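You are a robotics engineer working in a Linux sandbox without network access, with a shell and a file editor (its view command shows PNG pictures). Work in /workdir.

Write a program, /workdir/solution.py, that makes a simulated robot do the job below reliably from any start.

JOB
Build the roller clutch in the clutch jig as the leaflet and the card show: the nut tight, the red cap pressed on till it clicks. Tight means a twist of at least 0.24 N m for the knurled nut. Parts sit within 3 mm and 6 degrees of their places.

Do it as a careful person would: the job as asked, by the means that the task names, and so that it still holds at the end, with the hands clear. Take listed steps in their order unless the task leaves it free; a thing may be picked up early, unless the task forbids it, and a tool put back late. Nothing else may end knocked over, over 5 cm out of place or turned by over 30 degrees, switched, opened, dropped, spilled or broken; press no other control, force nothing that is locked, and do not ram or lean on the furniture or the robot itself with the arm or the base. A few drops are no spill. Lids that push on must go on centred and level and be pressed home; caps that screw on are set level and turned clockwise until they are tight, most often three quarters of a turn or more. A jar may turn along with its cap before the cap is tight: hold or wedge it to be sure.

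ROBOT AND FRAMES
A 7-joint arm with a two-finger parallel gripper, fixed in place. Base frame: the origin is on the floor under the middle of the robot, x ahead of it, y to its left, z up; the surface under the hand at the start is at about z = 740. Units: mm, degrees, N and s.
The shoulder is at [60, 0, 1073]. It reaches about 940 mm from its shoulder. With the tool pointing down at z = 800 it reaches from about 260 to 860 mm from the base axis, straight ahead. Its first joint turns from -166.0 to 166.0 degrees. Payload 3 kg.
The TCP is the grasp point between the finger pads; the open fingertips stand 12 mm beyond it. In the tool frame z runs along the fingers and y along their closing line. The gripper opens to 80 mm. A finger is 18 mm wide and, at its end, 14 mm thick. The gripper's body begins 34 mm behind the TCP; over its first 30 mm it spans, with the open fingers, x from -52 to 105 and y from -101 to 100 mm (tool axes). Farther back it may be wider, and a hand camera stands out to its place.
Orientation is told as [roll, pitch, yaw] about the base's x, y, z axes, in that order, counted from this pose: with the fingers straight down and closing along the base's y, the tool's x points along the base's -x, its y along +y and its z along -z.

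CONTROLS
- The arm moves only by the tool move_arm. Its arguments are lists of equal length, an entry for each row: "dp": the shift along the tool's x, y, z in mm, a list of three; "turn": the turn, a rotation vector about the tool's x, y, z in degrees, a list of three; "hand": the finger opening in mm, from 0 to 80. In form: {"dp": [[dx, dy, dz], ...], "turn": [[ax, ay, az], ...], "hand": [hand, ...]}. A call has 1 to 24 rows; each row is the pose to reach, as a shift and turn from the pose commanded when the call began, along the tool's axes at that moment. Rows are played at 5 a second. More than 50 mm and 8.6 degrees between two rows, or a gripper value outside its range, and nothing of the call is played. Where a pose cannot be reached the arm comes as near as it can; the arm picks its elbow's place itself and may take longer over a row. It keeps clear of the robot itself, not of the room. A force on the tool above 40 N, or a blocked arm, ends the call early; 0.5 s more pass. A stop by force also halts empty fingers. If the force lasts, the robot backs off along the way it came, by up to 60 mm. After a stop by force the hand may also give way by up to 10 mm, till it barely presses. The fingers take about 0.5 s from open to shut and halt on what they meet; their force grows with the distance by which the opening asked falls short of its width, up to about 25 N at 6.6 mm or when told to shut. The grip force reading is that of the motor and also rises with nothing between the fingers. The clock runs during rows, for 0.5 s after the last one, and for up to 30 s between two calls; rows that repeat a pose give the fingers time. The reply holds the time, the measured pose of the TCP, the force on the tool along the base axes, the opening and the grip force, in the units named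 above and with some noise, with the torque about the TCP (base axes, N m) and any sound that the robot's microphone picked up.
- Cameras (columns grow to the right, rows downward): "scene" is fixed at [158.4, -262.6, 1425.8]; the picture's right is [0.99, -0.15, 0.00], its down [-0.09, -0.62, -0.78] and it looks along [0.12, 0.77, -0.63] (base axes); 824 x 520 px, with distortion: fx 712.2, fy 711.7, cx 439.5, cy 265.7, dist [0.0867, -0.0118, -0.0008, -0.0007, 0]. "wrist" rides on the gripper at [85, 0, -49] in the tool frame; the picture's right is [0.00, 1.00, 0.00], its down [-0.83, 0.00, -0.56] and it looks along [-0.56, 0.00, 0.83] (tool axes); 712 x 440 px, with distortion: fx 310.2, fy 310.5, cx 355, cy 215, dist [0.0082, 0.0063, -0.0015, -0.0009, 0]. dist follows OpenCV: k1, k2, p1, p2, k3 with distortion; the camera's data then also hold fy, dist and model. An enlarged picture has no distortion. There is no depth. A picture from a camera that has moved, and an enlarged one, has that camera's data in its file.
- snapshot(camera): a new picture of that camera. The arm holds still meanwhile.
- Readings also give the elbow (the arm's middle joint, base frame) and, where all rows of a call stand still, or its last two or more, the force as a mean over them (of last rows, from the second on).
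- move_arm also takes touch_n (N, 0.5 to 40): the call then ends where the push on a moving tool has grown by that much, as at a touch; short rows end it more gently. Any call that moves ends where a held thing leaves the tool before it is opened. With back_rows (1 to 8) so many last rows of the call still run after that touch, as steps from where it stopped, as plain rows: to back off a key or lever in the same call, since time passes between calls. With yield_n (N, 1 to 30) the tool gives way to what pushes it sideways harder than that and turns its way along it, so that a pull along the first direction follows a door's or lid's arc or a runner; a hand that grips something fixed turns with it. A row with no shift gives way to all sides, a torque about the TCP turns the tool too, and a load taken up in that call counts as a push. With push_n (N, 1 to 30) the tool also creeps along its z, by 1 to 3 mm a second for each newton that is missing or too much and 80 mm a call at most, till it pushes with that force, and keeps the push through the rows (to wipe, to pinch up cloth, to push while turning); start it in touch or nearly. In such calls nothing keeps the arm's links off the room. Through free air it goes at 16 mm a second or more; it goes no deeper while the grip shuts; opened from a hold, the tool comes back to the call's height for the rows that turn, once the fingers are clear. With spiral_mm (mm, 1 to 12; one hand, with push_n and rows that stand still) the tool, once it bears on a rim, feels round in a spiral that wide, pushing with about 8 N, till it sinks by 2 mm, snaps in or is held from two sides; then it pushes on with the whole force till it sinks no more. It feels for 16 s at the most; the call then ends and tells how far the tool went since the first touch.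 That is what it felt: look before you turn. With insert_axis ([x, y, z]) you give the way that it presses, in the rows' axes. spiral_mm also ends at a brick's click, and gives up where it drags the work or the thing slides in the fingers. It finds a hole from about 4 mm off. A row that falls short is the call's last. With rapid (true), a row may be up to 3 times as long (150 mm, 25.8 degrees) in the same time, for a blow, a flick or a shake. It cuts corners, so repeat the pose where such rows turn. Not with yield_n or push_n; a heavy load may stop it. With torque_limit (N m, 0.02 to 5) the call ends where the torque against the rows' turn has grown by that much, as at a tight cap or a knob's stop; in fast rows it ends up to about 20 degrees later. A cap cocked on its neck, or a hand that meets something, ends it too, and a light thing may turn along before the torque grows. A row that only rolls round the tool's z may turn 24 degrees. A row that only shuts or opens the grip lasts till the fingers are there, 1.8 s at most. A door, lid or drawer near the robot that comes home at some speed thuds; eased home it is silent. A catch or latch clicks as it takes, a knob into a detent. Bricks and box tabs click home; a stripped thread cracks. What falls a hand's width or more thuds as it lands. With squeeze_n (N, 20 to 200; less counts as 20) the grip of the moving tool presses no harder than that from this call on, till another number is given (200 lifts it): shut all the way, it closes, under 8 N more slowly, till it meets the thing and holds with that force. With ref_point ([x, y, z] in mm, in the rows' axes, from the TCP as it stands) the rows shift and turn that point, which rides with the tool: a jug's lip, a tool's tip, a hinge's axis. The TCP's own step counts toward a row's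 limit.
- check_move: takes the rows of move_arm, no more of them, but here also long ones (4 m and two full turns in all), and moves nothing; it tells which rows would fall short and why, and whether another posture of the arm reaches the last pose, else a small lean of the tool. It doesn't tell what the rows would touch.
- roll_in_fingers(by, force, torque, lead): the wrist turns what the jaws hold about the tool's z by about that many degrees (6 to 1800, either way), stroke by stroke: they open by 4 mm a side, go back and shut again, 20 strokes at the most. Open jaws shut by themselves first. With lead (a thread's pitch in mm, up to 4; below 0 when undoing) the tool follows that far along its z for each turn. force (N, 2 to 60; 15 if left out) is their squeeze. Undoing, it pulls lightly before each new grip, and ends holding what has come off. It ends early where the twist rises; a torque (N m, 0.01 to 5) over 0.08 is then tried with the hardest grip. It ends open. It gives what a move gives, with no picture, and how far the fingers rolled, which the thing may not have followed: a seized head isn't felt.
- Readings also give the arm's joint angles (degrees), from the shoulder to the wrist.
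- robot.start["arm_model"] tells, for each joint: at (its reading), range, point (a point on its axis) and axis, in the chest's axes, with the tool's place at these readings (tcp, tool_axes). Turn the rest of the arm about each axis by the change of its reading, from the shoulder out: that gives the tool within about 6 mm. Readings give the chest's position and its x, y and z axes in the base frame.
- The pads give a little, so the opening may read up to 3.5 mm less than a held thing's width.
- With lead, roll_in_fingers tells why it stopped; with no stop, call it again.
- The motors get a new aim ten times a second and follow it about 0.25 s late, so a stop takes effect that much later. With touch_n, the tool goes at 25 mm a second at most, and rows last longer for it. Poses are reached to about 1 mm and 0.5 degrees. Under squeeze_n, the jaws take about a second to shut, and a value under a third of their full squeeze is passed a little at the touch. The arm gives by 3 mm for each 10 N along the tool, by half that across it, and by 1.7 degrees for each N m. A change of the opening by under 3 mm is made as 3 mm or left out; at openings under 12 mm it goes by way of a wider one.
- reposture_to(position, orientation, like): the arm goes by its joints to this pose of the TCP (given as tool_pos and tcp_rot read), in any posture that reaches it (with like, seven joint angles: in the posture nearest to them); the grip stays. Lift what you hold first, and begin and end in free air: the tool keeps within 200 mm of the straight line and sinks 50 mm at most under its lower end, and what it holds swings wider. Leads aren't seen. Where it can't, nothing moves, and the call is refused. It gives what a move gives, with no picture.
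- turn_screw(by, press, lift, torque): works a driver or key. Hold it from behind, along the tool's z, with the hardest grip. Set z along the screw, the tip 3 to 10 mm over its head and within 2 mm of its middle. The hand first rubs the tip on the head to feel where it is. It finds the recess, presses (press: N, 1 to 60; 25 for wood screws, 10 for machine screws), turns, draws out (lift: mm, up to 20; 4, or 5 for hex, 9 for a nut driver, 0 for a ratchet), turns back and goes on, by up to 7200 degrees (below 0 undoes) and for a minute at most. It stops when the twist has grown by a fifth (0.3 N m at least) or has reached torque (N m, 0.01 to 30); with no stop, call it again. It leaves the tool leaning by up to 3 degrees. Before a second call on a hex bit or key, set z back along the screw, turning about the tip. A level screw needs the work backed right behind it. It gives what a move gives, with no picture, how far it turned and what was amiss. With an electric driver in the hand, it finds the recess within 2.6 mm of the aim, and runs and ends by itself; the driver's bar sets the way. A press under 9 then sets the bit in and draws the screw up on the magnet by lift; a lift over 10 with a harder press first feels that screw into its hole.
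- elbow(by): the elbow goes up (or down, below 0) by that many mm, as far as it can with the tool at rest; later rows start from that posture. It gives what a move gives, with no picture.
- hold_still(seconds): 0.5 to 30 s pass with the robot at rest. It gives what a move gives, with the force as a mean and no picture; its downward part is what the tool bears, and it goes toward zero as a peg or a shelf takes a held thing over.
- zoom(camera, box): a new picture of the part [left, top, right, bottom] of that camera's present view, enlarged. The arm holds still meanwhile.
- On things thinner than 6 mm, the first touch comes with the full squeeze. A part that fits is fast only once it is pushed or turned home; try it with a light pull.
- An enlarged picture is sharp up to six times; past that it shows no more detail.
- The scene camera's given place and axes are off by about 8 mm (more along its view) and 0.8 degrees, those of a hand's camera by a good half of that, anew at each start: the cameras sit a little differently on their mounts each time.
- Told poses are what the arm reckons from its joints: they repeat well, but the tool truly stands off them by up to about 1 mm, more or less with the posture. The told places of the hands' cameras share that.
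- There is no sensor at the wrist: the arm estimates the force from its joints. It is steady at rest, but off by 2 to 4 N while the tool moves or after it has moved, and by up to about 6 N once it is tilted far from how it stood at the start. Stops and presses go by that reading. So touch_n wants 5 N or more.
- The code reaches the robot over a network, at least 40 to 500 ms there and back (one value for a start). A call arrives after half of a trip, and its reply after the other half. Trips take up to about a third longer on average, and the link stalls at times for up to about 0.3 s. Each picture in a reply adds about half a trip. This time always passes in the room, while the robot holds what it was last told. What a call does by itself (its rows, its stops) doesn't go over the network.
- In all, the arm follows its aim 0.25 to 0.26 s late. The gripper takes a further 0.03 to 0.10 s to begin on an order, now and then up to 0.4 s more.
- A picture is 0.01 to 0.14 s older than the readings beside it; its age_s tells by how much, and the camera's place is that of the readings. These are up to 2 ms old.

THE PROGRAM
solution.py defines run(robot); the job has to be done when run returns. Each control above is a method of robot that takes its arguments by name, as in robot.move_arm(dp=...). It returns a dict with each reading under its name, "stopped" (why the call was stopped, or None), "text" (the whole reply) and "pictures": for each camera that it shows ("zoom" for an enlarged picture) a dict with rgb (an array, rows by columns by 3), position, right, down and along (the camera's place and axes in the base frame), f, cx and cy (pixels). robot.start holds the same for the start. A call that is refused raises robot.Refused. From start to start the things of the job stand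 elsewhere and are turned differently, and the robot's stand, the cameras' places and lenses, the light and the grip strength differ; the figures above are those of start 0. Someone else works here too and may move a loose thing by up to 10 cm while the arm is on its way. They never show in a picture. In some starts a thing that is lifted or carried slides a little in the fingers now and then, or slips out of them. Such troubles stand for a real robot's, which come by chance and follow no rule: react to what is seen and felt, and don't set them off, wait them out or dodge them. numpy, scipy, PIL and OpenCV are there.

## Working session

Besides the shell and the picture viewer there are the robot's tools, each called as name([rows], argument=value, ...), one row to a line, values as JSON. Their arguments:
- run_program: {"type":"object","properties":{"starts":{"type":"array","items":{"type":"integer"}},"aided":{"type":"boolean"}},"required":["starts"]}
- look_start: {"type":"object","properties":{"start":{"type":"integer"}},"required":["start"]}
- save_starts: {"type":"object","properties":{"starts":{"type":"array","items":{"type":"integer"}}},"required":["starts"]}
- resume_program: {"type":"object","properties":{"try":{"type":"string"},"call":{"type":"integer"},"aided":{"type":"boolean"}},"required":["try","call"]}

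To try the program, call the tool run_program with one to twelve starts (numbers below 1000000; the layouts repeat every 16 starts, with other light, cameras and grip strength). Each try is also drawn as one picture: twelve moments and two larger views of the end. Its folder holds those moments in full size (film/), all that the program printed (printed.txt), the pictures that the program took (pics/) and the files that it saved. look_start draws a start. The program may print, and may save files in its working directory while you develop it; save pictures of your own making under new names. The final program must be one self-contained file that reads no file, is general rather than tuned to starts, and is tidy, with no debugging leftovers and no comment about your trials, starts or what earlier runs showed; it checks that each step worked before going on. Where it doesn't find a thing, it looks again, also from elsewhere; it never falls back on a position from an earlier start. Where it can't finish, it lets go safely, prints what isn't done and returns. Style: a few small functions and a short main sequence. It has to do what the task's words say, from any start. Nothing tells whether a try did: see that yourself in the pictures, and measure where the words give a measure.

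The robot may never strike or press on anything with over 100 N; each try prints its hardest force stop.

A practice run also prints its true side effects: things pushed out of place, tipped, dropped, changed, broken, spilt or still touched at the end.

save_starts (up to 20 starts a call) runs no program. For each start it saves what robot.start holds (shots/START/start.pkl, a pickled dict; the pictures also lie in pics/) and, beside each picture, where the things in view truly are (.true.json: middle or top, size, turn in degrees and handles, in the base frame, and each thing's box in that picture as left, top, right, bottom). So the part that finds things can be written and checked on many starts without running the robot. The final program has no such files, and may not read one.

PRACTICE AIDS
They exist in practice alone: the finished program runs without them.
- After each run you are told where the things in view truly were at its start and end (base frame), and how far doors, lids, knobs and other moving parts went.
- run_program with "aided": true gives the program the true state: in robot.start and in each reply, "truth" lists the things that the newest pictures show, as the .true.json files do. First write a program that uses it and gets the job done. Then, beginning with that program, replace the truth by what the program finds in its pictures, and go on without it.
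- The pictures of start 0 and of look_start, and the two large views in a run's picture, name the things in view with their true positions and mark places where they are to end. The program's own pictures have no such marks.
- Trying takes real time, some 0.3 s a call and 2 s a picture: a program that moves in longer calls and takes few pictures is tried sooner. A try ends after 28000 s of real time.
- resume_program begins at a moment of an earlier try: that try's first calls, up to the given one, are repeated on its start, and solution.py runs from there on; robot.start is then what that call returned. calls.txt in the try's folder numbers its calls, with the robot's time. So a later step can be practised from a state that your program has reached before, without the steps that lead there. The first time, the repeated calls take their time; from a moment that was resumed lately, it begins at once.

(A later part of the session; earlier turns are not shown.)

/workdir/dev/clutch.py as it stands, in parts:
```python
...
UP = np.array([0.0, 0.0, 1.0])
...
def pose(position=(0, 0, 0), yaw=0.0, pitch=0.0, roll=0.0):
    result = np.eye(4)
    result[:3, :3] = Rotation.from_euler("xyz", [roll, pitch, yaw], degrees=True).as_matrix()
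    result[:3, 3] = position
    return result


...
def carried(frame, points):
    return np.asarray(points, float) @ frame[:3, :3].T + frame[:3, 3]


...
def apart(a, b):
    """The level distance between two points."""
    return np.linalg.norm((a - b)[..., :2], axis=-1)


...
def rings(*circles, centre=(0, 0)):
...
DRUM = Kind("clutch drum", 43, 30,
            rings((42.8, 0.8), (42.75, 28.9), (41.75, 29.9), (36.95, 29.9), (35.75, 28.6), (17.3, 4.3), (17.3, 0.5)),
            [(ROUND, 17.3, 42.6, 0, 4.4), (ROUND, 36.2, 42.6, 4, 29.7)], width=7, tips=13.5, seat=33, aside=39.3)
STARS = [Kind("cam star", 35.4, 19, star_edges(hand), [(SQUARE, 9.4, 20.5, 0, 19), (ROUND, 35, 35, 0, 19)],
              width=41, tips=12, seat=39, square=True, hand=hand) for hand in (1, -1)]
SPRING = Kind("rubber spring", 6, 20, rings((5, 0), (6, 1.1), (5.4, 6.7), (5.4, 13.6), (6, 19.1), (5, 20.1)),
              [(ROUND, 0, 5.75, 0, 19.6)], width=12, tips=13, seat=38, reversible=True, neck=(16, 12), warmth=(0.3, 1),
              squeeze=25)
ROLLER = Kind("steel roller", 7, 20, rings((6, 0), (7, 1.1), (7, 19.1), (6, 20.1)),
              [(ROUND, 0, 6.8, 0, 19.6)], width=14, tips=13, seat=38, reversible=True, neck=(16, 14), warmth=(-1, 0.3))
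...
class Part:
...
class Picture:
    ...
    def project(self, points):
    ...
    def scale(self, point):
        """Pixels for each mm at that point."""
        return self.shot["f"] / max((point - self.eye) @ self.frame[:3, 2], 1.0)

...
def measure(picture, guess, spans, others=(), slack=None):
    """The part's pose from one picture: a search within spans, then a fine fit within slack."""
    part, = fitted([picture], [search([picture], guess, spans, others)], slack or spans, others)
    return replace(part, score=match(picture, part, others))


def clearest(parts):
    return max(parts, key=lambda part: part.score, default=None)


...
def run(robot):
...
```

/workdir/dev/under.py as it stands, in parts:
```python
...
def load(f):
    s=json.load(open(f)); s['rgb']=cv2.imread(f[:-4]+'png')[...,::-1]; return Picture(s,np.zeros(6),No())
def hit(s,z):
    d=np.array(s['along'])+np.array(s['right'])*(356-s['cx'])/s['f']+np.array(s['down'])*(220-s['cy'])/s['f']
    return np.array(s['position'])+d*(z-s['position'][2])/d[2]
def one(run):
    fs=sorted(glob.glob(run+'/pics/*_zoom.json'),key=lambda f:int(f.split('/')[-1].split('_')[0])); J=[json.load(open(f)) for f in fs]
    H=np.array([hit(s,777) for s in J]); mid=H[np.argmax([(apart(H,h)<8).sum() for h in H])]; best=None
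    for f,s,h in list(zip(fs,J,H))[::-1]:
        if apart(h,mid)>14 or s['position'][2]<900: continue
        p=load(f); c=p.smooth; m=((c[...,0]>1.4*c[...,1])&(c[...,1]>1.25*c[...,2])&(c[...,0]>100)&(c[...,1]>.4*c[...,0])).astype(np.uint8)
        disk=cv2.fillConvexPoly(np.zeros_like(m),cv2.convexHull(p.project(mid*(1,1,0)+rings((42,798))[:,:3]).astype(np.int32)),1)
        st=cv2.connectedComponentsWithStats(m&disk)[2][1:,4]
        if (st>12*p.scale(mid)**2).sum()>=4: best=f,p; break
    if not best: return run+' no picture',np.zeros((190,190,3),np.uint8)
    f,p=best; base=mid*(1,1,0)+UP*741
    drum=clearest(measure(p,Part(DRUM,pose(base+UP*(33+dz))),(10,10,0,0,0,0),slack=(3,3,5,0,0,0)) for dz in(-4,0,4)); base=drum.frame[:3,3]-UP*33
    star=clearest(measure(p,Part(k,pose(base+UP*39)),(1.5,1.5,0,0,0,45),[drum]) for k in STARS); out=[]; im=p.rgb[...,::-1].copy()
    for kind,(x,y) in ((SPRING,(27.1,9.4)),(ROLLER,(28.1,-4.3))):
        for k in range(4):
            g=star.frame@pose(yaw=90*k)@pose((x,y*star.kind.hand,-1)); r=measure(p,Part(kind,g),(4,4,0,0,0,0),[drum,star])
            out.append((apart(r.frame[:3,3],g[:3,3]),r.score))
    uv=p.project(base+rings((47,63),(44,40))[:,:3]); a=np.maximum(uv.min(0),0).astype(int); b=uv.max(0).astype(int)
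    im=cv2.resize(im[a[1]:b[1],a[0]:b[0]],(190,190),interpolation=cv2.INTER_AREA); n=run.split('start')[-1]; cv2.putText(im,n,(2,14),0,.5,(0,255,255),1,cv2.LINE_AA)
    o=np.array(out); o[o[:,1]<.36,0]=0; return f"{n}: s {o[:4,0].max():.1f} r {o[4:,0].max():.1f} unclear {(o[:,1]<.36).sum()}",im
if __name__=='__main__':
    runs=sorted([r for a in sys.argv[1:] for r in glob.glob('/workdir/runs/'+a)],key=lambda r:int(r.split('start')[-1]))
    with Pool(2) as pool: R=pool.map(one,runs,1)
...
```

```bash
cd /workdir; cat solution.py | sed -n 1,520p
```

```text
"""Builds the roller clutch in its jig.

The hand camera is calibrated on the jig. Each part is then found from above, measured by fitting
its edges, gripped, measured again in the fingers, set in by touch and inspected in its place.
Lengths are in mm and angles in degrees; a pose is a 4 x 4 matrix in the base frame.
"""
import contextlib
import copy
import itertools
from dataclasses import dataclass, replace
from functools import cached_property

import cv2
import numpy as np
from scipy import ndimage
from scipy.spatial.transform import Rotation

TABLE = 740.0                                   # nominal height of the bench
STAND = 275.0                                   # nothing on the bench is taller than this
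CEILING = 1110.0                                # at this height the hand passes over everything
SHOULDER = np.array([60.0, 0.0, 1073.0])
FINGERTIP = 12.0                                # how far the fingertips stand beyond the TCP
HOVER = 18.0                                    # how far over its grip the hand takes a last look at a part
LEANS = (0, 8, -8, 16, -16, 24, 32)             # pitches at which the hand still clears the bench
UP = np.array([0.0, 0.0, 1.0])


class Unfinished(Exception):
    """The job cannot go on; the text says why."""


class OutOfReach(Unfinished):
    """The hand cannot get to a place."""


class Dropped(Unfinished):
    """The held part has slipped out of the fingers."""


# ---------------------------------------------------------------- poses

def pose(position=(0, 0, 0), yaw=0.0, pitch=0.0, roll=0.0):
    result = np.eye(4)
    result[:3, :3] = Rotation.from_euler("xyz", [roll, pitch, yaw], degrees=True).as_matrix()
    result[:3, 3] = position
    return result


def tool_pose(position, yaw, pitch=0.0, roll=0.0):
    """The tool's pose for angles as the robot tells them: all zero is fingers down."""
    return pose(position, yaw, pitch, roll) @ np.diag([-1.0, 1.0, -1.0, 1.0])


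def carried(frame, points):
    return np.asarray(points, float) @ frame[:3, :3].T + frame[:3, 3]


def shifted(frame, by):
    return pose(by) @ frame


def raised(frame, height):
    return shifted(frame, UP * max(0, height - frame[2, 3]))


def nudged(frame, change):
    """The frame moved by (shift, rotation vector) along its own axes."""
    step = pose(change[:3])
    step[:3, :3] = Rotation.from_rotvec(change[3:6], degrees=True).as_matrix()
    return frame @ step


def yaw_of(frame):
    """The heading that the frame's y axis gives; a lean about that axis leaves it alone."""
    return np.degrees(np.arctan2(-frame[0, 1], frame[1, 1]))


def bearing(point):
    return np.degrees(np.arctan2(point[1] - SHOULDER[1], point[0] - SHOULDER[0]))


def wrapped(angle, period=360.0):
    return (angle + period / 2) % period - period / 2


def apart(a, b):
    """The level distance between two points."""
    return np.linalg.norm((a - b)[..., :2], axis=-1)


# ---------------------------------------------------------------- shapes
# An edge is an array of samples (x, y, z, tangent). A solid is a round or square tube
# (norm, inner half width, outer half width, bottom, top) that may hide edges from a camera.

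ROUND, SQUARE = 2, np.inf


def rings(*circles, centre=(0, 0)):
    samples = []
    for radius, z in circles:
        a = np.linspace(0, 2 * np.pi, int(24 + 2.5 * radius), endpoint=False)
        samples.append(np.c_[centre[0] + radius * np.cos(a), centre[1] + radius * np.sin(a),
                             np.full_like(a, z), -np.sin(a), np.cos(a), 0 * a])
    return np.vstack(samples)


def fourfold(*corners):
    """The path through these corners and its three copies at quarter turns."""
    samples = []
    for a, b in zip(np.array(corners, float), np.array(corners[1:], float)):
        length = np.linalg.norm(b - a)
        along = np.linspace(0.1, 0.9, int(3 + min(length, 50) / 2))[:, None]
        samples.append(np.c_[a + along * (b - a), np.tile((b - a) / length, (len(along), 1))])
    path = np.vstack(samples)
    turns = [pose(yaw=90 * k) for k in range(4)]
    return np.vstack([np.c_[carried(t, path[:, :3]), carried(t, path[:, 3:])] for t in turns])


def squares(*outlines):
    return np.vstack([fourfold((half, -half, z), (half, half, z)) for half, z in outlines])


def star_edges(hand):
    """The cam star; hand (1 or -1) tells at which end of each face the tooth stands."""
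    outline = [(20.5, -28.3), (20.5, 15.8), (31.4, 15.8), (28.3, 20.5)]
    return np.vstack([fourfold(*[(x, hand * y, z) for x, y in outline]) for z in (0.2, 19.1)]
                     + [squares((9.4, 19.1))])


@dataclass(frozen=True, eq=False)
class Kind:
    name: str
    radius: float
    height: float
    edges: np.ndarray
    solids: list
    width: float = 0.0          # across the place where it is gripped
    tips: float = 0.0           # height of the fingertips over its foot in that grip
    seat: float = 0.0           # height of its foot over the bench once it is built in
    square: bool = False        # whether its turn matters
    reversible: bool = False    # whether it may stand on either end
    hand: int = 1
    aside: float = 0.0          # how far from its axis it is gripped
    squeeze: float = 200.0      # the most force that it is gripped with
    neck: tuple = ()            # height and width of the place where it is gripped if it has toppled
    warmth: tuple = (-1, 1)     # bounds on how much redder than blue its middle looks

    @property
    def extent(self):
        return np.hypot(self.radius, self.height / 2)


JIG = Kind("clutch jig", 77, 24,
           np.vstack([squares((54.65, 9.55), (29.85, 9.55), (29.85, 23.55), (15.45, 23.55))]
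                     + [rings((3.95, 10.65), centre=c) for c in itertools.product((-45.85, 45.85), repeat=2)]),
           [(SQUARE, 0, 54.65, 0, 9.6), (SQUARE, 15.45, 29.85, 9.2, 23.6)], square=True)
SHAFT = Kind("clutch shaft", 23, 81,
             np.vstack([rings((22.7, 18.9), (12.8, 19.7), (12.9, 28.3), (11.9, 29.3), (5.95, 79.1), (5, 80.8)),
                        squares((14.9, 0.5), (8.95, 29.2), (8.75, 47.8)),
                        fourfold((8.75, 8.75, 30), (8.75, 8.75, 47))]),
             [(SQUARE, 0, 15, 0, 14), (ROUND, 0, 22.4, 14, 19), (ROUND, 0, 12.6, 19, 28.5),
              (SQUARE, 0, 8.7, 28.5, 48), (ROUND, 0, 5.8, 48, 80.5)],
             width=18, tips=38, seat=10, square=True, neck=(60, 12))
BUSH = Kind("bronze bush", 22, 9,
            rings((21.85, 2.3), (21.15, 3.15), (16.15, 3.1), (16.4, 8), (15.7, 8.7), (14, 8.7), (13.35, 7.8)),
            [(ROUND, 13.5, 21.7, 0, 2.8), (ROUND, 13.8, 16.1, 2.8, 8.6)], width=33, tips=4, seat=30)
DRUM = Kind("clutch drum", 43, 30,
            rings((42.8, 0.8), (42.75, 28.9), (41.75, 29.9), (36.95, 29.9), (35.75, 28.6), (17.3, 4.3), (17.3, 0.5)),
            [(ROUND, 17.3, 42.6, 0, 4.4), (ROUND, 36.2, 42.6, 4, 29.7)], width=7, tips=13.5, seat=33, aside=39.3)
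STARS = [Kind("cam star", 35.4, 19, star_edges(hand), [(SQUARE, 9.4, 20.5, 0, 19), (ROUND, 35, 35, 0, 19)],
              width=41, tips=12, seat=39, square=True, hand=hand) for hand in (1, -1)]
SPRING = Kind("rubber spring", 6, 20, rings((5, 0), (6, 1.1), (5.4, 6.7), (5.4, 13.6), (6, 19.1), (5, 20.1)),
              [(ROUND, 0, 5.75, 0, 19.6)], width=12, tips=13, seat=38, reversible=True, neck=(16, 12), warmth=(0.3, 1),
              squeeze=25)
ROLLER = Kind("steel roller", 7, 20, rings((6, 0), (7, 1.1), (7, 19.1), (6, 20.1)),
              [(ROUND, 0, 6.8, 0, 19.6)], width=14, tips=13, seat=38, reversible=True, neck=(16, 14), warmth=(-1, 0.3))
COVER = Kind("clutch cover", 35.5, 13,
             rings((35.3, 0.7), (35.25, 2.85), (17.7, 3), (17.9, 12.2), (17.2, 13), (7.1, 13.1), (6.45, 12.2)),
             [(ROUND, 6.5, 35.3, 0, 2.9), (ROUND, 6.8, 17.7, 2.5, 12.8)], width=36, tips=5, seat=59)
NUT = Kind("knurled nut", 16, 11, rings((15.5, 0), (15.4, 10.8), (6.45, 10.8), (6.45, 0)),
           [(ROUND, 6.4, 15.3, 0, 10.8)], width=31, tips=3, seat=82.5, reversible=True)
CAP = Kind("thread cap", 9.5, 13.5, rings((6.2, 0), (9.5, 0), (9.5, 11), (7, 13.5)),
           [(ROUND, 0, 9.4, 0, 11), (ROUND, 0, 7.5, 11, 13.2)], width=19, tips=4, seat=85,
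           neck=(10, 19), warmth=(0.3, 1))
SEQUENCE = [SHAFT, BUSH, DRUM, STARS[0], *[SPRING] * 4, *[ROLLER] * 4, COVER, NUT, CAP]
KINDS = [SHAFT, BUSH, DRUM, *STARS, SPRING, ROLLER, COVER, NUT, CAP]
PITCH, NUT_HOME = 1.75, 72.0                            # the thread, and the nut's seat once it is tight
# Beside a face of the star whose tooth is at +y. Both fall the last few mm and must touch nothing as they start.
BAYS = {SPRING: (27.7, 8.8), ROLLER: (28.3, -4.9)}
SPRING_LEAN = 4.0                                       # how far a spring leans from its tooth as it is let go


@dataclass(eq=False)
class Part:
    kind: Kind
    frame: np.ndarray           # the origin is the middle of its foot
    score: float = 0.0          # the share of its edges that the picture showed

    def point(self, share=0.5):
        return carried(self.frame, UP * self.kind.height * share)

    @property
    def tilt(self):
        tilt = np.degrees(np.arccos(np.clip(self.frame[2, 2], -1, 1)))
        return min(tilt, 180 - tilt) if self.kind.reversible else tilt

    @property
    def standing(self):
        return self.tilt < 1

    def outline(self):
        return carried(self.frame, self.kind.edges[:, :3])

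    def turned(self, turn):
        """The part turned about its middle by a rotation vector along its own axes."""
        middle = pose(UP * self.kind.height / 2)
        return Part(self.kind, nudged(self.frame @ middle, np.r_[0, 0, 0, turn]) @ np.linalg.inv(middle))

    def covers(self, points):
        local = carried(np.linalg.inv(self.frame), points)
        inside = np.zeros(local.shape[:-1], bool)
        for norm, inner, outer, bottom, top in self.kind.solids:
            r = np.linalg.norm(local[..., :2], norm, axis=-1)
            inside |= ((r > inner + 0.2 if inner else True) & (r < outer - 0.2)
                       & (local[..., 2] > bottom + 0.2) & (local[..., 2] < top - 0.2))
        return inside

    def distance(self, points):
        """How far the points are from the part (below 0 inside it)."""
        local = carried(np.linalg.inv(self.frame), points)
        gaps = []
        for norm, inner, outer, bottom, top in self.kind.solids:
            r = np.linalg.norm(local[..., :2], norm, axis=-1)
            aside = np.maximum(r - outer, inner - r) if inner else r - outer
            above = np.maximum(local[..., 2] - top, bottom - local[..., 2])
            gaps.append(np.where((aside > 0) & (above > 0), np.hypot(aside, above), np.maximum(aside, above)))
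        return np.min(gaps, 0)


@dataclass
class Fingers:
    """The two fingers, as something that hides edges."""
    frame: np.ndarray
    opening: float

    def covers(self, points):
        x, y, z = np.moveaxis(carried(np.linalg.inv(self.frame), points), -1, 0)
        out = np.abs(y) - self.opening / 2
        return (np.abs(x) < 11) & (out > -0.6) & (out < 17 + np.maximum(-z, 0)) & (z < FINGERTIP + 1.5)


# ---------------------------------------------------------------- pictures and edge fitting

class Picture:
    """A picture with its camera; mount is the correction to the camera's told pose."""

    def __init__(self, shot, mount, fingers):
        self.shot, self.rgb, self.fingers = shot, np.ascontiguousarray(shot["rgb"]), fingers
        self.told = pose(shot["position"])
        axes = np.array([shot["right"], shot["down"], shot["along"]]).T
        self.told[:3, :3] = Rotation.from_matrix(axes).as_matrix()
        self.size, self.spread = np.array(self.rgb.shape[1::-1]), {}
        self.remount(mount)

    def remount(self, mount):
        self.frame = nudged(self.told, mount)
        self.eye = self.frame[:3, 3]

    def project(self, points):
        seen = (points - self.eye) @ self.frame[:3, :3]
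        depth = np.maximum(seen[..., 2], 1.0)
        x, y = np.clip(seen[..., 0] / depth, -2, 2), np.clip(seen[..., 1] / depth, -2, 2)
        if self.shot.get("dist") is not None:
            k1, k2, p1, p2, k3 = self.shot["dist"]
            r = np.minimum(x * x + y * y, 2.5)
            gain = 1 + r * (k1 + r * (k2 + r * k3))
            x, y = (x * gain + 2 * p1 * x * y + p2 * (r + 2 * x * x),
                    y * gain + p1 * (r + 2 * y * y) + 2 * p2 * x * y)
        f = self.shot["f"]
        return np.stack([f * x + self.shot["cx"], self.shot.get("fy", f) * y + self.shot["cy"]], -1)

    def scale(self, point):
        """Pixels for each mm at that point."""
        return self.shot["f"] / max((point - self.eye) @ self.frame[:3, 2], 1.0)

    def shows(self, points, margin=3):
        uv = self.project(points)
        return ((uv > margin) & (uv < self.size - 1 - margin)).all(-1)

    def sees(self, points, bodies=()):
        """Which points are in the picture with neither a finger nor one of the bodies before them."""
        rays = self.eye - points
        lengths = np.linalg.norm(rays, axis=1, keepdims=True)
        steps = np.r_[np.arange(0.4, 6, 0.4), np.arange(6, 110, 1.5)][:, None, None]
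        near = points + np.minimum(steps / lengths, 1) * rays
        far = self.eye - np.minimum(np.arange(50, 130, 2.5)[:, None, None] / lengths, 1) * rays
        hidden = self.fingers.covers(far).any(0)
        for body in bodies:
            hidden |= body.covers(near).any(0)
        return ~hidden & self.shows(points)

    @cached_property
    def smooth(self):
        return cv2.GaussianBlur(self.rgb.astype(np.float32), (0, 0), 1.0)

    @cached_property
    def edge_field(self):
        """Thin colour edges as (cos, sin) of twice their direction, weaker for faint ones."""
        gx, gy = (cv2.Sobel(self.smooth, cv2.CV_32F, *d) / 8 for d in ((1, 0), (0, 1)))
        best = (gx * gx + gy * gy).argmax(2)[..., None]
        gx, gy = (np.take_along_axis(g, best, 2)[..., 0] for g in (gx, gy))
        size = np.hypot(gx, gy) + 1e-6
        floor = max(1.0, 3 * np.median(size))
        thin = cv2.Canny((64 * gx).astype(np.int16), (64 * gy).astype(np.int16),
                         48 * floor, 72 * floor, L2gradient=True) > 0
        weight = thin / ((size + floor) * size)
        return np.dstack([(gx * gx - gy * gy) * weight, 2 * gx * gy * weight]).astype(np.float32)

    def without(self, parts):
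        """The picture with those edges wiped out that these parts account for."""
        wiped = copy.copy(self)
        wiped.edge_field, wiped.spread = self.edge_field.copy(), {}
        for part in parts:
            edges, width = visible_edges(self, part, parts), int(1 + 1.2 * self.scale(part.point()))
            ends = [self.project(carried(part.frame, edges[:, :3] + k * edges[:, 3:])) for k in (-1.5, 1.5)]
            cv2.polylines(wiped.edge_field, list(np.stack(ends, 1).round().astype(np.int32)), False, (0, 0), width)
        return wiped

    def agreement(self, uv, normals, blur):
        """For each sample, how well an edge of its direction runs within blur pixels of it."""
        blur = 1.1 ** round(np.log(blur) / np.log(1.1))
        if blur not in self.spread:
            self.spread[blur] = cv2.GaussianBlur(self.edge_field, (0, 0), blur) * np.float32(2.6 * blur)
        found = sample(self.spread[blur], uv)
        nx, ny = normals[..., 0], normals[..., 1]
        return np.clip(found[..., 0] * (nx * nx - ny * ny) + found[..., 1] * 2 * nx * ny, -0.3, 1)

    def edge_offsets(self, uv, normals, reach):
        """For each sample, the way along its normal to the nearest clear edge, and if there is one."""
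        steps = np.arange(-reach - 1.25, reach + 1.3, 0.5)
        colours = sample(self.smooth, uv[:, None] + normals[:, None] * steps[:, None], cv2.INTER_CUBIC)
        slope = 2 * np.linalg.norm(np.diff(colours, axis=1), axis=2)
        before, here, after, way = slope[:, :-2], slope[:, 1:-1], slope[:, 2:], steps[1:-2] + 0.25
        merit = (here >= before) * (here > after) * (here > 2) * np.sqrt(here) * np.exp(-1.4 * (way / reach) ** 2)
        best = np.arange(len(uv)), merit.argmax(1)
        bend = np.minimum(before[best] - 2 * here[best] + after[best], -1e-6)
        return way[best[1]] + np.clip(0.25 * (before[best] - after[best]) / bend, -0.5, 0.5), merit[best] > 0


def sample(image, uv, interpolation=cv2.INTER_LINEAR):
    blocks = np.array_split(uv.astype(np.float32), 1 + len(uv) // 30000)
    return np.concatenate([cv2.remap(image, block, None, interpolation) for block in blocks])


def drawn(picture, frame, edges):
    """Where the edge samples of a thing in this pose fall in the picture, and their normals."""
    uv = picture.project(carried(frame, edges[:, :3]))
    along = picture.project(carried(frame, edges[:, :3] + 0.1 * edges[:, 3:])) - uv
    along /= np.linalg.norm(along, axis=1, keepdims=True) + 1e-9
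    return uv, np.c_[along[:, 1], -along[:, 0]]


def flanks(picture, part):
    """The lines along which the camera's rays graze the part's round sides."""
    x, y, _ = carried(np.linalg.inv(part.frame), picture.eye)
    samples = [np.zeros((0, 6))]
    for (norm, inner, outer, bottom, top), side in itertools.product(part.kind.solids, (1, -1)):
        if norm == ROUND and inner < outer < np.hypot(x, y):
            a, r = np.arctan2(y, x) + side * np.arccos(outer / np.hypot(x, y)), outer + 0.2
            samples += [[(r * np.cos(a), r * np.sin(a), z, 0, 0, 1)] for z in np.arange(bottom + 1.5, top - 1, 0.7)]
    return np.vstack(samples)


def visible_edges(picture, part, others=(), most=10000):
    edges = part.kind.edges
    if part.tilt > 30:
        edges = np.vstack([edges, flanks(picture, part)])
    edges = edges[::1 + len(edges) // most]
    return edges[picture.sees(carried(part.frame, edges[:, :3]), [part, *others])]


def match(picture, part, others=(), blur=0.2):
    """The share of the part's visible edges that the picture bears out, to within blur mm."""
    edges = visible_edges(picture, part, others)
    if len(edges) < 12:
        return 0.0
    uv, normals = drawn(picture, part.frame, edges)
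    return float(picture.agreement(uv[None], normals, max(1.2, blur * picture.scale(part.point()))).mean())


def search(pictures, part, spans, others=()):
    """Tries poses on ever finer grids; spans bound the shifts and turns along the part's axes."""
    scale, spans = pictures[0].scale(part.point()), np.array(spans, float)
    lever = np.radians(max(part.kind.radius, part.kind.height / 2))
    per_unit = np.array([1, 1, 1, lever, lever, lever])
    step = max(0.5, 1.2 / scale)
    while np.prod(2 * np.ceil(spans * per_unit / step) + 1) > 6000 / len(pictures):
        step *= 1.2
    while True:
        counts = np.ceil(spans * per_unit / step).astype(int)
        shifts, turns = (np.array(list(itertools.product(*[np.linspace(-spans[k], spans[k], 2 * counts[k] + 1)
                                                           for k in axes]))) for axes in ((0, 1, 2), (3, 4, 5)))
        frames, moves = [part.turned(turn).frame for turn in turns], shifts @ part.frame[:3, :3].T
        merit = np.zeros(len(frames) * len(moves))
        for picture in pictures:
            edges = visible_edges(picture, part, others, 400 // len(pictures))
            if len(edges) >= 12:
                uv = np.vstack([picture.project(carried(frame, edges[:, :3]) + moves[:, None]) for frame in frames])
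                normals = np.repeat([drawn(picture, frame, edges)[1] for frame in frames], len(moves), 0)
                merit += picture.agreement(uv, normals, max(1.0, 0.6 * step * scale)).mean(1)
        if not merit.any():
            return part
        turn, move = divmod(merit.argmax(), len(moves))
        part = Part(part.kind, shifted(frames[turn], moves[move]))
        if step * scale <= 1.5:
            return part
        spans, step = np.minimum(spans, 1.2 * step / per_unit), (0.4 if spans.astype(bool).sum() < 5 else 0.6) * step


def refine(scene, slack, reaches):
    """Robust least squares that draws edges onto pictures.

    scene(x) gives (picture, frame, edges) for each view; x starts at zero, and slack tells how far
    each of its entries may be expected to move.
    """
    x, stiffness = np.zeros(len(slack)), np.diag(8 / np.maximum(slack, 1e-4) ** 2)
    for reach in reaches:
        views = scene(x)
        marks = [drawn(*view) for view in views]
        offsets, found = (np.concatenate(a) for a in zip(*[
            view[0].edge_offsets(*mark, reach) for view, mark in zip(views, marks)]))
        uv, normals = (np.vstack(a) for a in zip(*marks))
        slopes = np.array([
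            ((np.vstack([p.project(carried(f, e[:, :3])) for p, f, e in scene(x + h)]) - uv) * normals).sum(1)
            for h in 0.01 * np.eye(len(x))]) / 0.01
        weights = found * 1.0
        for _ in range(8):
            step = np.linalg.solve((slopes * weights) @ slopes.T + stiffness,
                                   (slopes * weights) @ offsets - stiffness @ x)
            weights = found / (1 + ((offsets - step @ slopes) / max(0.7, reach / 3)) ** 2) ** 2
        x += step
    return x


def fitted(pictures, parts, slack, others=()):
    """The parts, moved as one so that their edges fit the pictures best."""
    anchor, views = parts[0].frame, []
    for picture, part in itertools.product(pictures, parts):
        edges = visible_edges(picture, part, [other for other in (*parts, *others) if other is not part])
        views += [(picture, part, edges)] * (len(edges) >= 12)

    def moved(frame, x):
        return nudged(anchor, x) @ np.linalg.inv(anchor) @ frame

    change = np.zeros(6)
    if views:
        change = refine(lambda x: [(picture, moved(part.frame, x), edges) for picture, part, edges in views],
                        np.array(slack, float), (np.clip(0.5 * pictures[0].scale(parts[0].point()), 3, 6), 3, 2, 2))
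    return [replace(part, frame=moved(part.frame, change)) for part in parts]


def measure(picture, guess, spans, others=(), slack=None):
    """The part's pose from one picture: a search within spans, then a fine fit within slack."""
    part, = fitted([picture], [search([picture], guess, spans, others)], slack or spans, others)
    return replace(part, score=match(picture, part, others))


def clearest(parts):
    return max(parts, key=lambda part: part.score, default=None)


def likeliest_first(parts):
    """A part that is upside down shows few edges, which are soon matched, so such a fit counts less."""
    return sorted(parts, key=lambda part: part.score * (0.15 * (part.tilt > 135) - 1))


def distinct(parts, count):
    """The first so many of the parts that differ clearly from those before them."""
    kept = []
    for part in parts:
        axes = slice(1 if part.kind.square else 2, 3)
        if all(part.kind is not other.kind or np.linalg.norm(part.point() - other.point()) > 5
               or (part.frame[:3, axes] * other.frame[:3, axes]).sum(0).min() < 0.93 for other in kept):
            kept.append(part)
    return kept[:count]


def attitudes(kind):
    """Rotations, some 15 degrees apart, in which a fallen part may come to lie."""
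    for tilt in range(0, 61 if kind in STARS else 91 if kind.reversible else 181, 15):
        for heading in np.linspace(0, 360, max(1, round(24 * np.sin(np.radians(tilt)))), endpoint=False):
            for spin in range(0, 90, 18 if kind in STARS else 45 if kind.square else 90):
                yield pose(yaw=heading, pitch=tilt) @ pose((0, 0, -kind.height / 2), spin)


def merits(picture, part, moves, blur):
    """How well the picture bears the part out, to within blur mm, after each of these moves."""
    edges = visible_edges(picture, part, most=150)
    if len(edges) < 12:
        return np.zeros(len(moves))
    uv = picture.project(carried(part.frame, edges[:, :3]) + moves[:, None])
    return picture.agreement(uv, drawn(picture, part.frame, edges)[1], blur * picture.scale(part.point())).mean(1)


def likely_poses(picture, kind, point, span, heights, blur):
    """For each attitude and height, the place within span of the point where the part matches best."""
    steps = np.arange(-span, span + 0.1, 1.3 * blur)
    moves = np.array(list(itertools.product(steps, steps))) @ picture.frame[:3, :2].T
    for attitude, height in itertools.product(attitudes(kind), heights):
        ray = (point - picture.eye) * (1 + height / (point - picture.eye)[2])
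        part = Part(kind, shifted(attitude, picture.eye + ray))
        merit = merits(picture, part, moves, blur)
        yield Part(kind, shifted(part.frame, moves[merit.argmax()]), merit.max())


def triangulated(pictures, part, blur):
    """The part, so far placed by the first picture alone, slid along its ray to where the others show it."""
    ray = (part.point() - pictures[0].eye) / np.linalg.norm(part.point() - pictures[0].eye)
    moves = np.arange(-30, 30, blur)[:, None] * ray
    merit = np.mean([merits(picture, part, moves, blur) for picture in pictures], 0)
```

```bash
cd /workdir; python3 - <<'E'
import cv2,glob,numpy as np
def sheet(run,names,out,cols=4,w=420):
    ims=[]
    for n in names:
        im=cv2.imread(f'runs/{run}/pics/{n}'); h=int(w*0.75)
        s=min(w/im.shape[1],h/im.shape[0]); im=cv2.resize(im,None,fx=s,fy=s,interpolation=cv2.INTER_AREA)
        c=np.zeros((h,w,3),np.uint8); c[:im.shape[0],:im.shape[1]]=im; cv2.putText(c,n,(2,16),0,.6,(0,255,255),1,cv2.LINE_AA); ims.append(c)
    while len(ims)%cols: ims.append(np.zeros_like(ims[0]))
    cv2.imwrite(out,np.vstack([np.hstack(ims[i:i+cols]) for i in range(0,len(ims),cols)]))
sheet('070_start125',[f'{n}_zoom.png' for n in (301,308,311,313,322,323,331,335,337,343,344,350)],'pics/b.png')
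E
ls runs/070_start118/pics | grep png | tr '\n' ' '
```

```text
000_scene.png 000_wrist.png 005_wrist.png 006_zoom.png 007_zoom.png 010_zoom.png 012_zoom.png 016_zoom.png 021_zoom.png 024_zoom.png 027_zoom.png 031_wrist.png 032_zoom.png 033_zoom.png 034_zoom.png 035_zoom.png 036_zoom.png 037_zoom.png 039_zoom.png 040_zoom.png 041_zoom.png 042_zoom.png 044_zoom.png 045_zoom.png 046_zoom.png 047_zoom.png 048_zoom.png 050_zoom.png 051_zoom.png 052_zoom.png 053_zoom.png 054_zoom.png 057_wrist.png 060_wrist.png 061_zoom.png 062_zoom.png 063_zoom.png 064_zoom.png 067_wrist.png 068_zoom.png 072_zoom.png 074_zoom.png 080_zoom.png 081_zoom.png 089_zoom.png 092_zoom.png 095_zoom.png 102_zoom.png 103_zoom.png 110_zoom.png 115_zoom.png 117_zoom.png 125_zoom.png 126_zoom.png 135_zoom.png 139_zoom.png 141_zoom.png 148_zoom.png 149_zoom.png 157_wrist.png 158_zoom.png 159_zoom.png 160_zoom.png 161_zoom.png 162_zoom.png 166_zoom.png 169_zoom.png 174_zoom.png 178_zoom.png 181_zoom.png 186_zoom.png 189_zoom.png 192_zoom.png 194_zoom.png 197_wrist.png 198_zoom.png 200_zoom.png 203_zoom.png 206_zoom.png 212_zoom.png 229_wrist.png 230_zoom.png 231_zoom.png 232_zoom.png 233_zoom.png 234_zoom.png 237_zoom.png 241_zoom.png 245_zoom.png 249_zoom.png 251_zoom.png 257_zoom.png 258_zoom.png 265_zoom.png 268_zoom.png 270_zoom.png 276_zoom.png 277_zoom.png 284_zoom.png 287_zoom.png 289_zoom.png 296_zoom.png 297_zoom.png 303_zoom.png 306_zoom.png 308_zoom.png 314_zoom.png 315_zoom.png 321_zoom.png 324_zoom.png 326_zoom.png 331_zoom.png 332_zoom.png 339_zoom.png 342_zoom.png 344_zoom.png 349_zoom.png 350_zoom.png 357_zoom.png 360_zoom.png 362_zoom.png 367_zoom.png 368_zoom.png 374_zoom.png 377_zoom.png 380_zoom.png 385_zoom.png 386_zoom.png 392_zoom.png 396_zoom.png 398_zoom.png 405_zoom.png 406_zoom.png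 414_zoom.png 418_zoom.png 421_zoom.png 427_zoom.png 428_zoom.png 434_zoom.png 436_zoom.png 475_zoom.png 478_zoom.png 480_zoom.png 485_zoom.png 486_zoom.png 492_zoom.png 
```

View /workdir/pics/b.png

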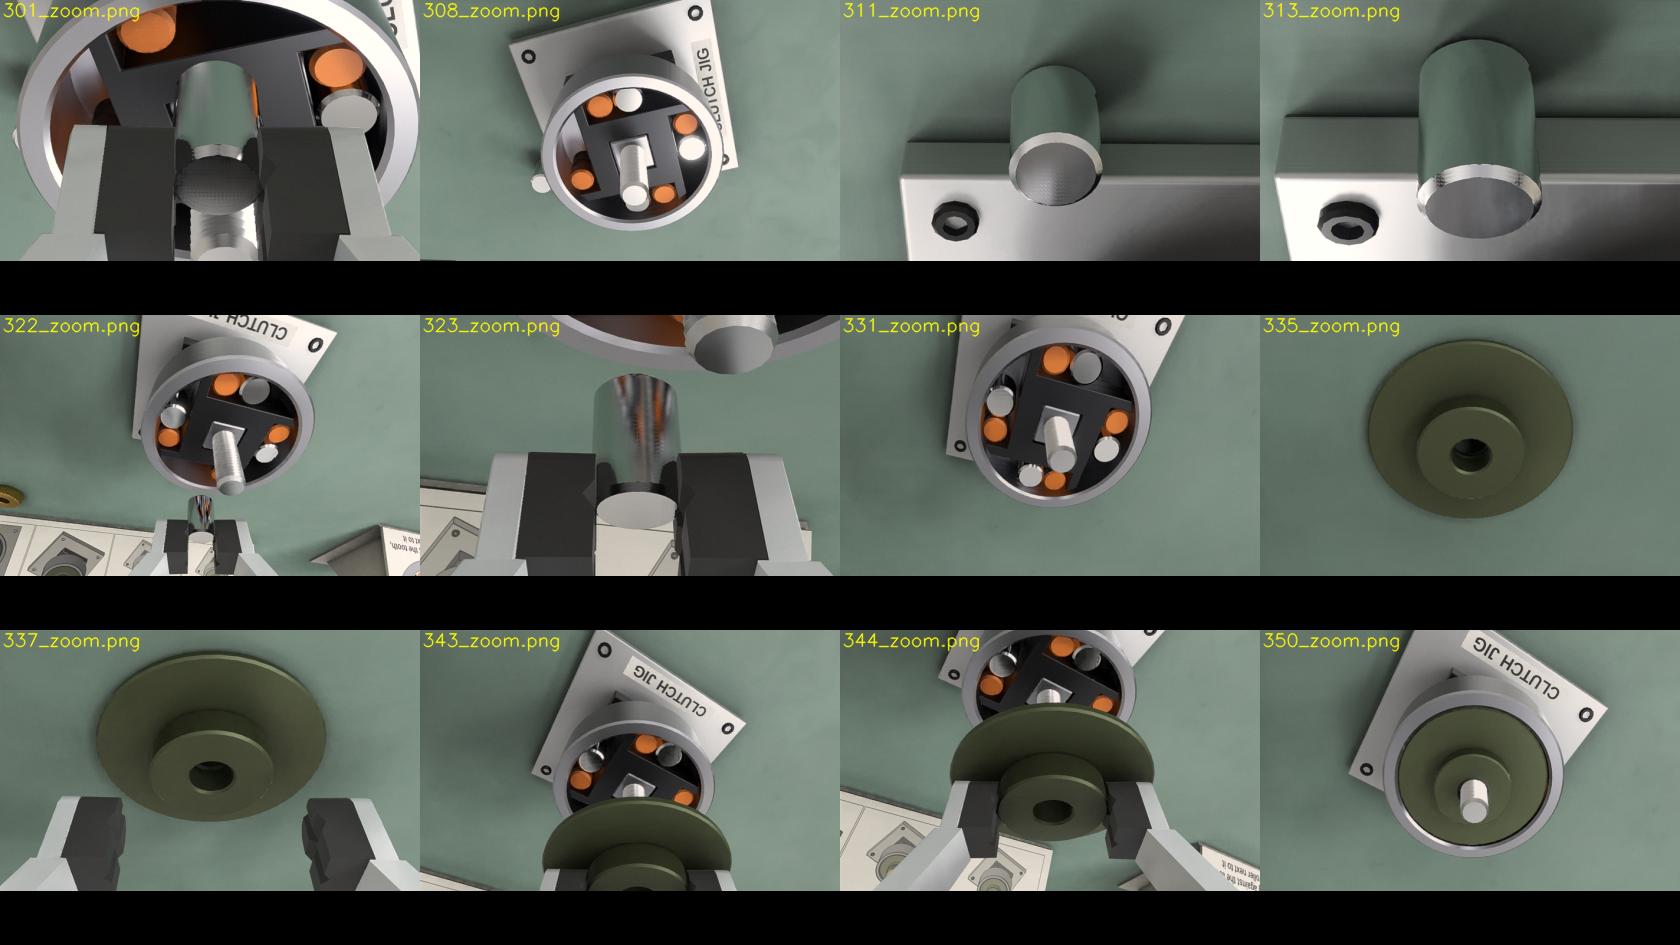

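```bash
cd /workdir/dev; cat > under2.py <<'E'
"""large overlay of nominal and fitted spring/roller places: python3 under2.py run:pic ..."""
import sys,glob,json
from clutch import *
from under import load,hit
def one(run,n=None):
    fs=sorted(glob.glob(run+'/pics/*_zoom.json'),key=lambda f:int(f.split('/')[-1].split('_')[0])); J=[json.load(open(f)) for f in fs]
    H=np.array([hit(s,777) for s in J]); mid=H[np.argmax([(apart(H,h)<8).sum() for h in H])]; best=None
    for f,s,h in list(zip(fs,J,H))[::-1]:
        if n is not None:
            if int(f.split('/')[-1].split('_')[0])==n: best=f,load(f); break
            continue
        if apart(h,mid)>14 or s['position'][2]<900: continue
        p=load(f); c=p.smooth; m=((c[...,0]>1.4*c[...,1])&(c[...,1]>1.25*c[...,2])&(c[...,0]>100)&(c[...,1]>.4*c[...,0])).astype(np.uint8)
        disk=cv2.fillConvexPoly(np.zeros_like(m),cv2.convexHull(p.project(mid*(1,1,0)+rings((42,798))[:,:3]).astype(np.int32)),1)
        st=cv2.connectedComponentsWithStats(m&disk)[2][1:,4]
        if (st>12*p.scale(mid)**2).sum()>=4: best=f,p; break
    f,p=best; base=mid*(1,1,0)+UP*741
    drum=clearest(measure(p,Part(DRUM,pose(base+UP*(33+dz))),(10,10,0,0,0,0),slack=(3,3,5,0,0,0)) for dz in(-4,0,4)); base=drum.frame[:3,3]-UP*33
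    star=clearest(measure(p,Part(k,pose(base+UP*39)),(1.5,1.5,0,0,0,45),[drum]) for k in STARS)
    uv=p.project(base+rings((47,63),(44,40))[:,:3]); a=np.maximum(uv.min(0),0).astype(int); b=uv.max(0).astype(int)
    S=520/(b-a).max(); im=cv2.resize(p.rgb[a[1]:b[1],a[0]:b[0],::-1],None,fx=S,fy=S,interpolation=cv2.INTER_CUBIC); txt=[]
    for kind,(x,y) in ((SPRING,(27.1,9.4)),(ROLLER,(28.1,-4.3))):
        for k in range(4):
            g=star.frame@pose(yaw=90*k)@pose((x,y*star.kind.hand,-1)); r=measure(p,Part(kind,g),(4,4,0,0,0,0),[drum,star])
            for fr,col in((g,(0,255,0)),(r.frame,(255,0,255))):
                q=(p.project(carried(fr,rings((kind.radius-1,20.1))[:,:3]))-a+.5)*S
                cv2.polylines(im,[q.astype(np.int32)],True,col,1,cv2.LINE_AA)
            txt.append(f'{apart(r.frame[:3,3],g[:3,3]):.1f}/{r.score:.2f}')
    print(f,f'drum {drum.score:.2f} star {star.score:.2f}',' '.join(txt))
    c=np.zeros((520,520,3),np.uint8); c[:im.shape[0],:im.shape[1]]=im[:520,:520]; cv2.putText(c,run.split('start')[-1],(2,18),0,.7,(0,255,255),2); return c
ims=[one('/workdir/runs/'+a.split(':')[0],int(a.split(':')[1]) if ':' in a else None) for a in sys.argv[1:]]
while len(ims)%3: ims.append(ims[0]*0)
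cv2.imwrite('/workdir/pics/b.png',np.vstack([np.hstack(ims[i:i+3]) for i in range(0,len(ims),3)]))
E
python3 under2.py 070_start118 070_start118:392 070_start121 070_start126 070_start125:331 070_start129
```

```text
/workdir/runs/070_start118/pics/392_zoom.json drum 0.63 star 0.50 4.8/0.48 1.0/0.64 1.3/0.80 0.2/0.53 2.4/0.47 0.6/0.60 1.2/0.73 0.6/0.68
/workdir/runs/070_start118/pics/392_zoom.json drum 0.63 star 0.50 4.8/0.48 1.0/0.64 1.3/0.80 0.2/0.53 2.4/0.47 0.6/0.60 1.2/0.73 0.6/0.68
/workdir/runs/070_start121/pics/349_zoom.json drum 0.32 star 0.40 1.2/0.58 2.3/0.81 0.5/0.73 0.7/0.70 1.5/0.54 4.1/0.39 1.0/0.51 1.3/0.64
/workdir/runs/070_start126/pics/298_zoom.json drum 0.32 star 0.37 1.8/0.64 2.7/0.81 1.0/0.67 1.5/0.65 1.2/0.66 3.0/0.43 0.9/0.60 0.6/0.64
/workdir/runs/070_start125/pics/331_zoom.json drum 0.48 star 0.50 1.3/0.63 1.4/0.68 0.9/0.63 1.6/0.57 0.7/0.61 1.0/0.66 0.9/0.61 0.9/0.63
/workdir/runs/070_start129/pics/323_zoom.json drum 0.67 star 0.54 2.6/0.68 0.9/0.59 1.5/0.85 1.0/0.66 1.3/0.68 0.6/0.70 1.5/0.29 0.9/0.66
```

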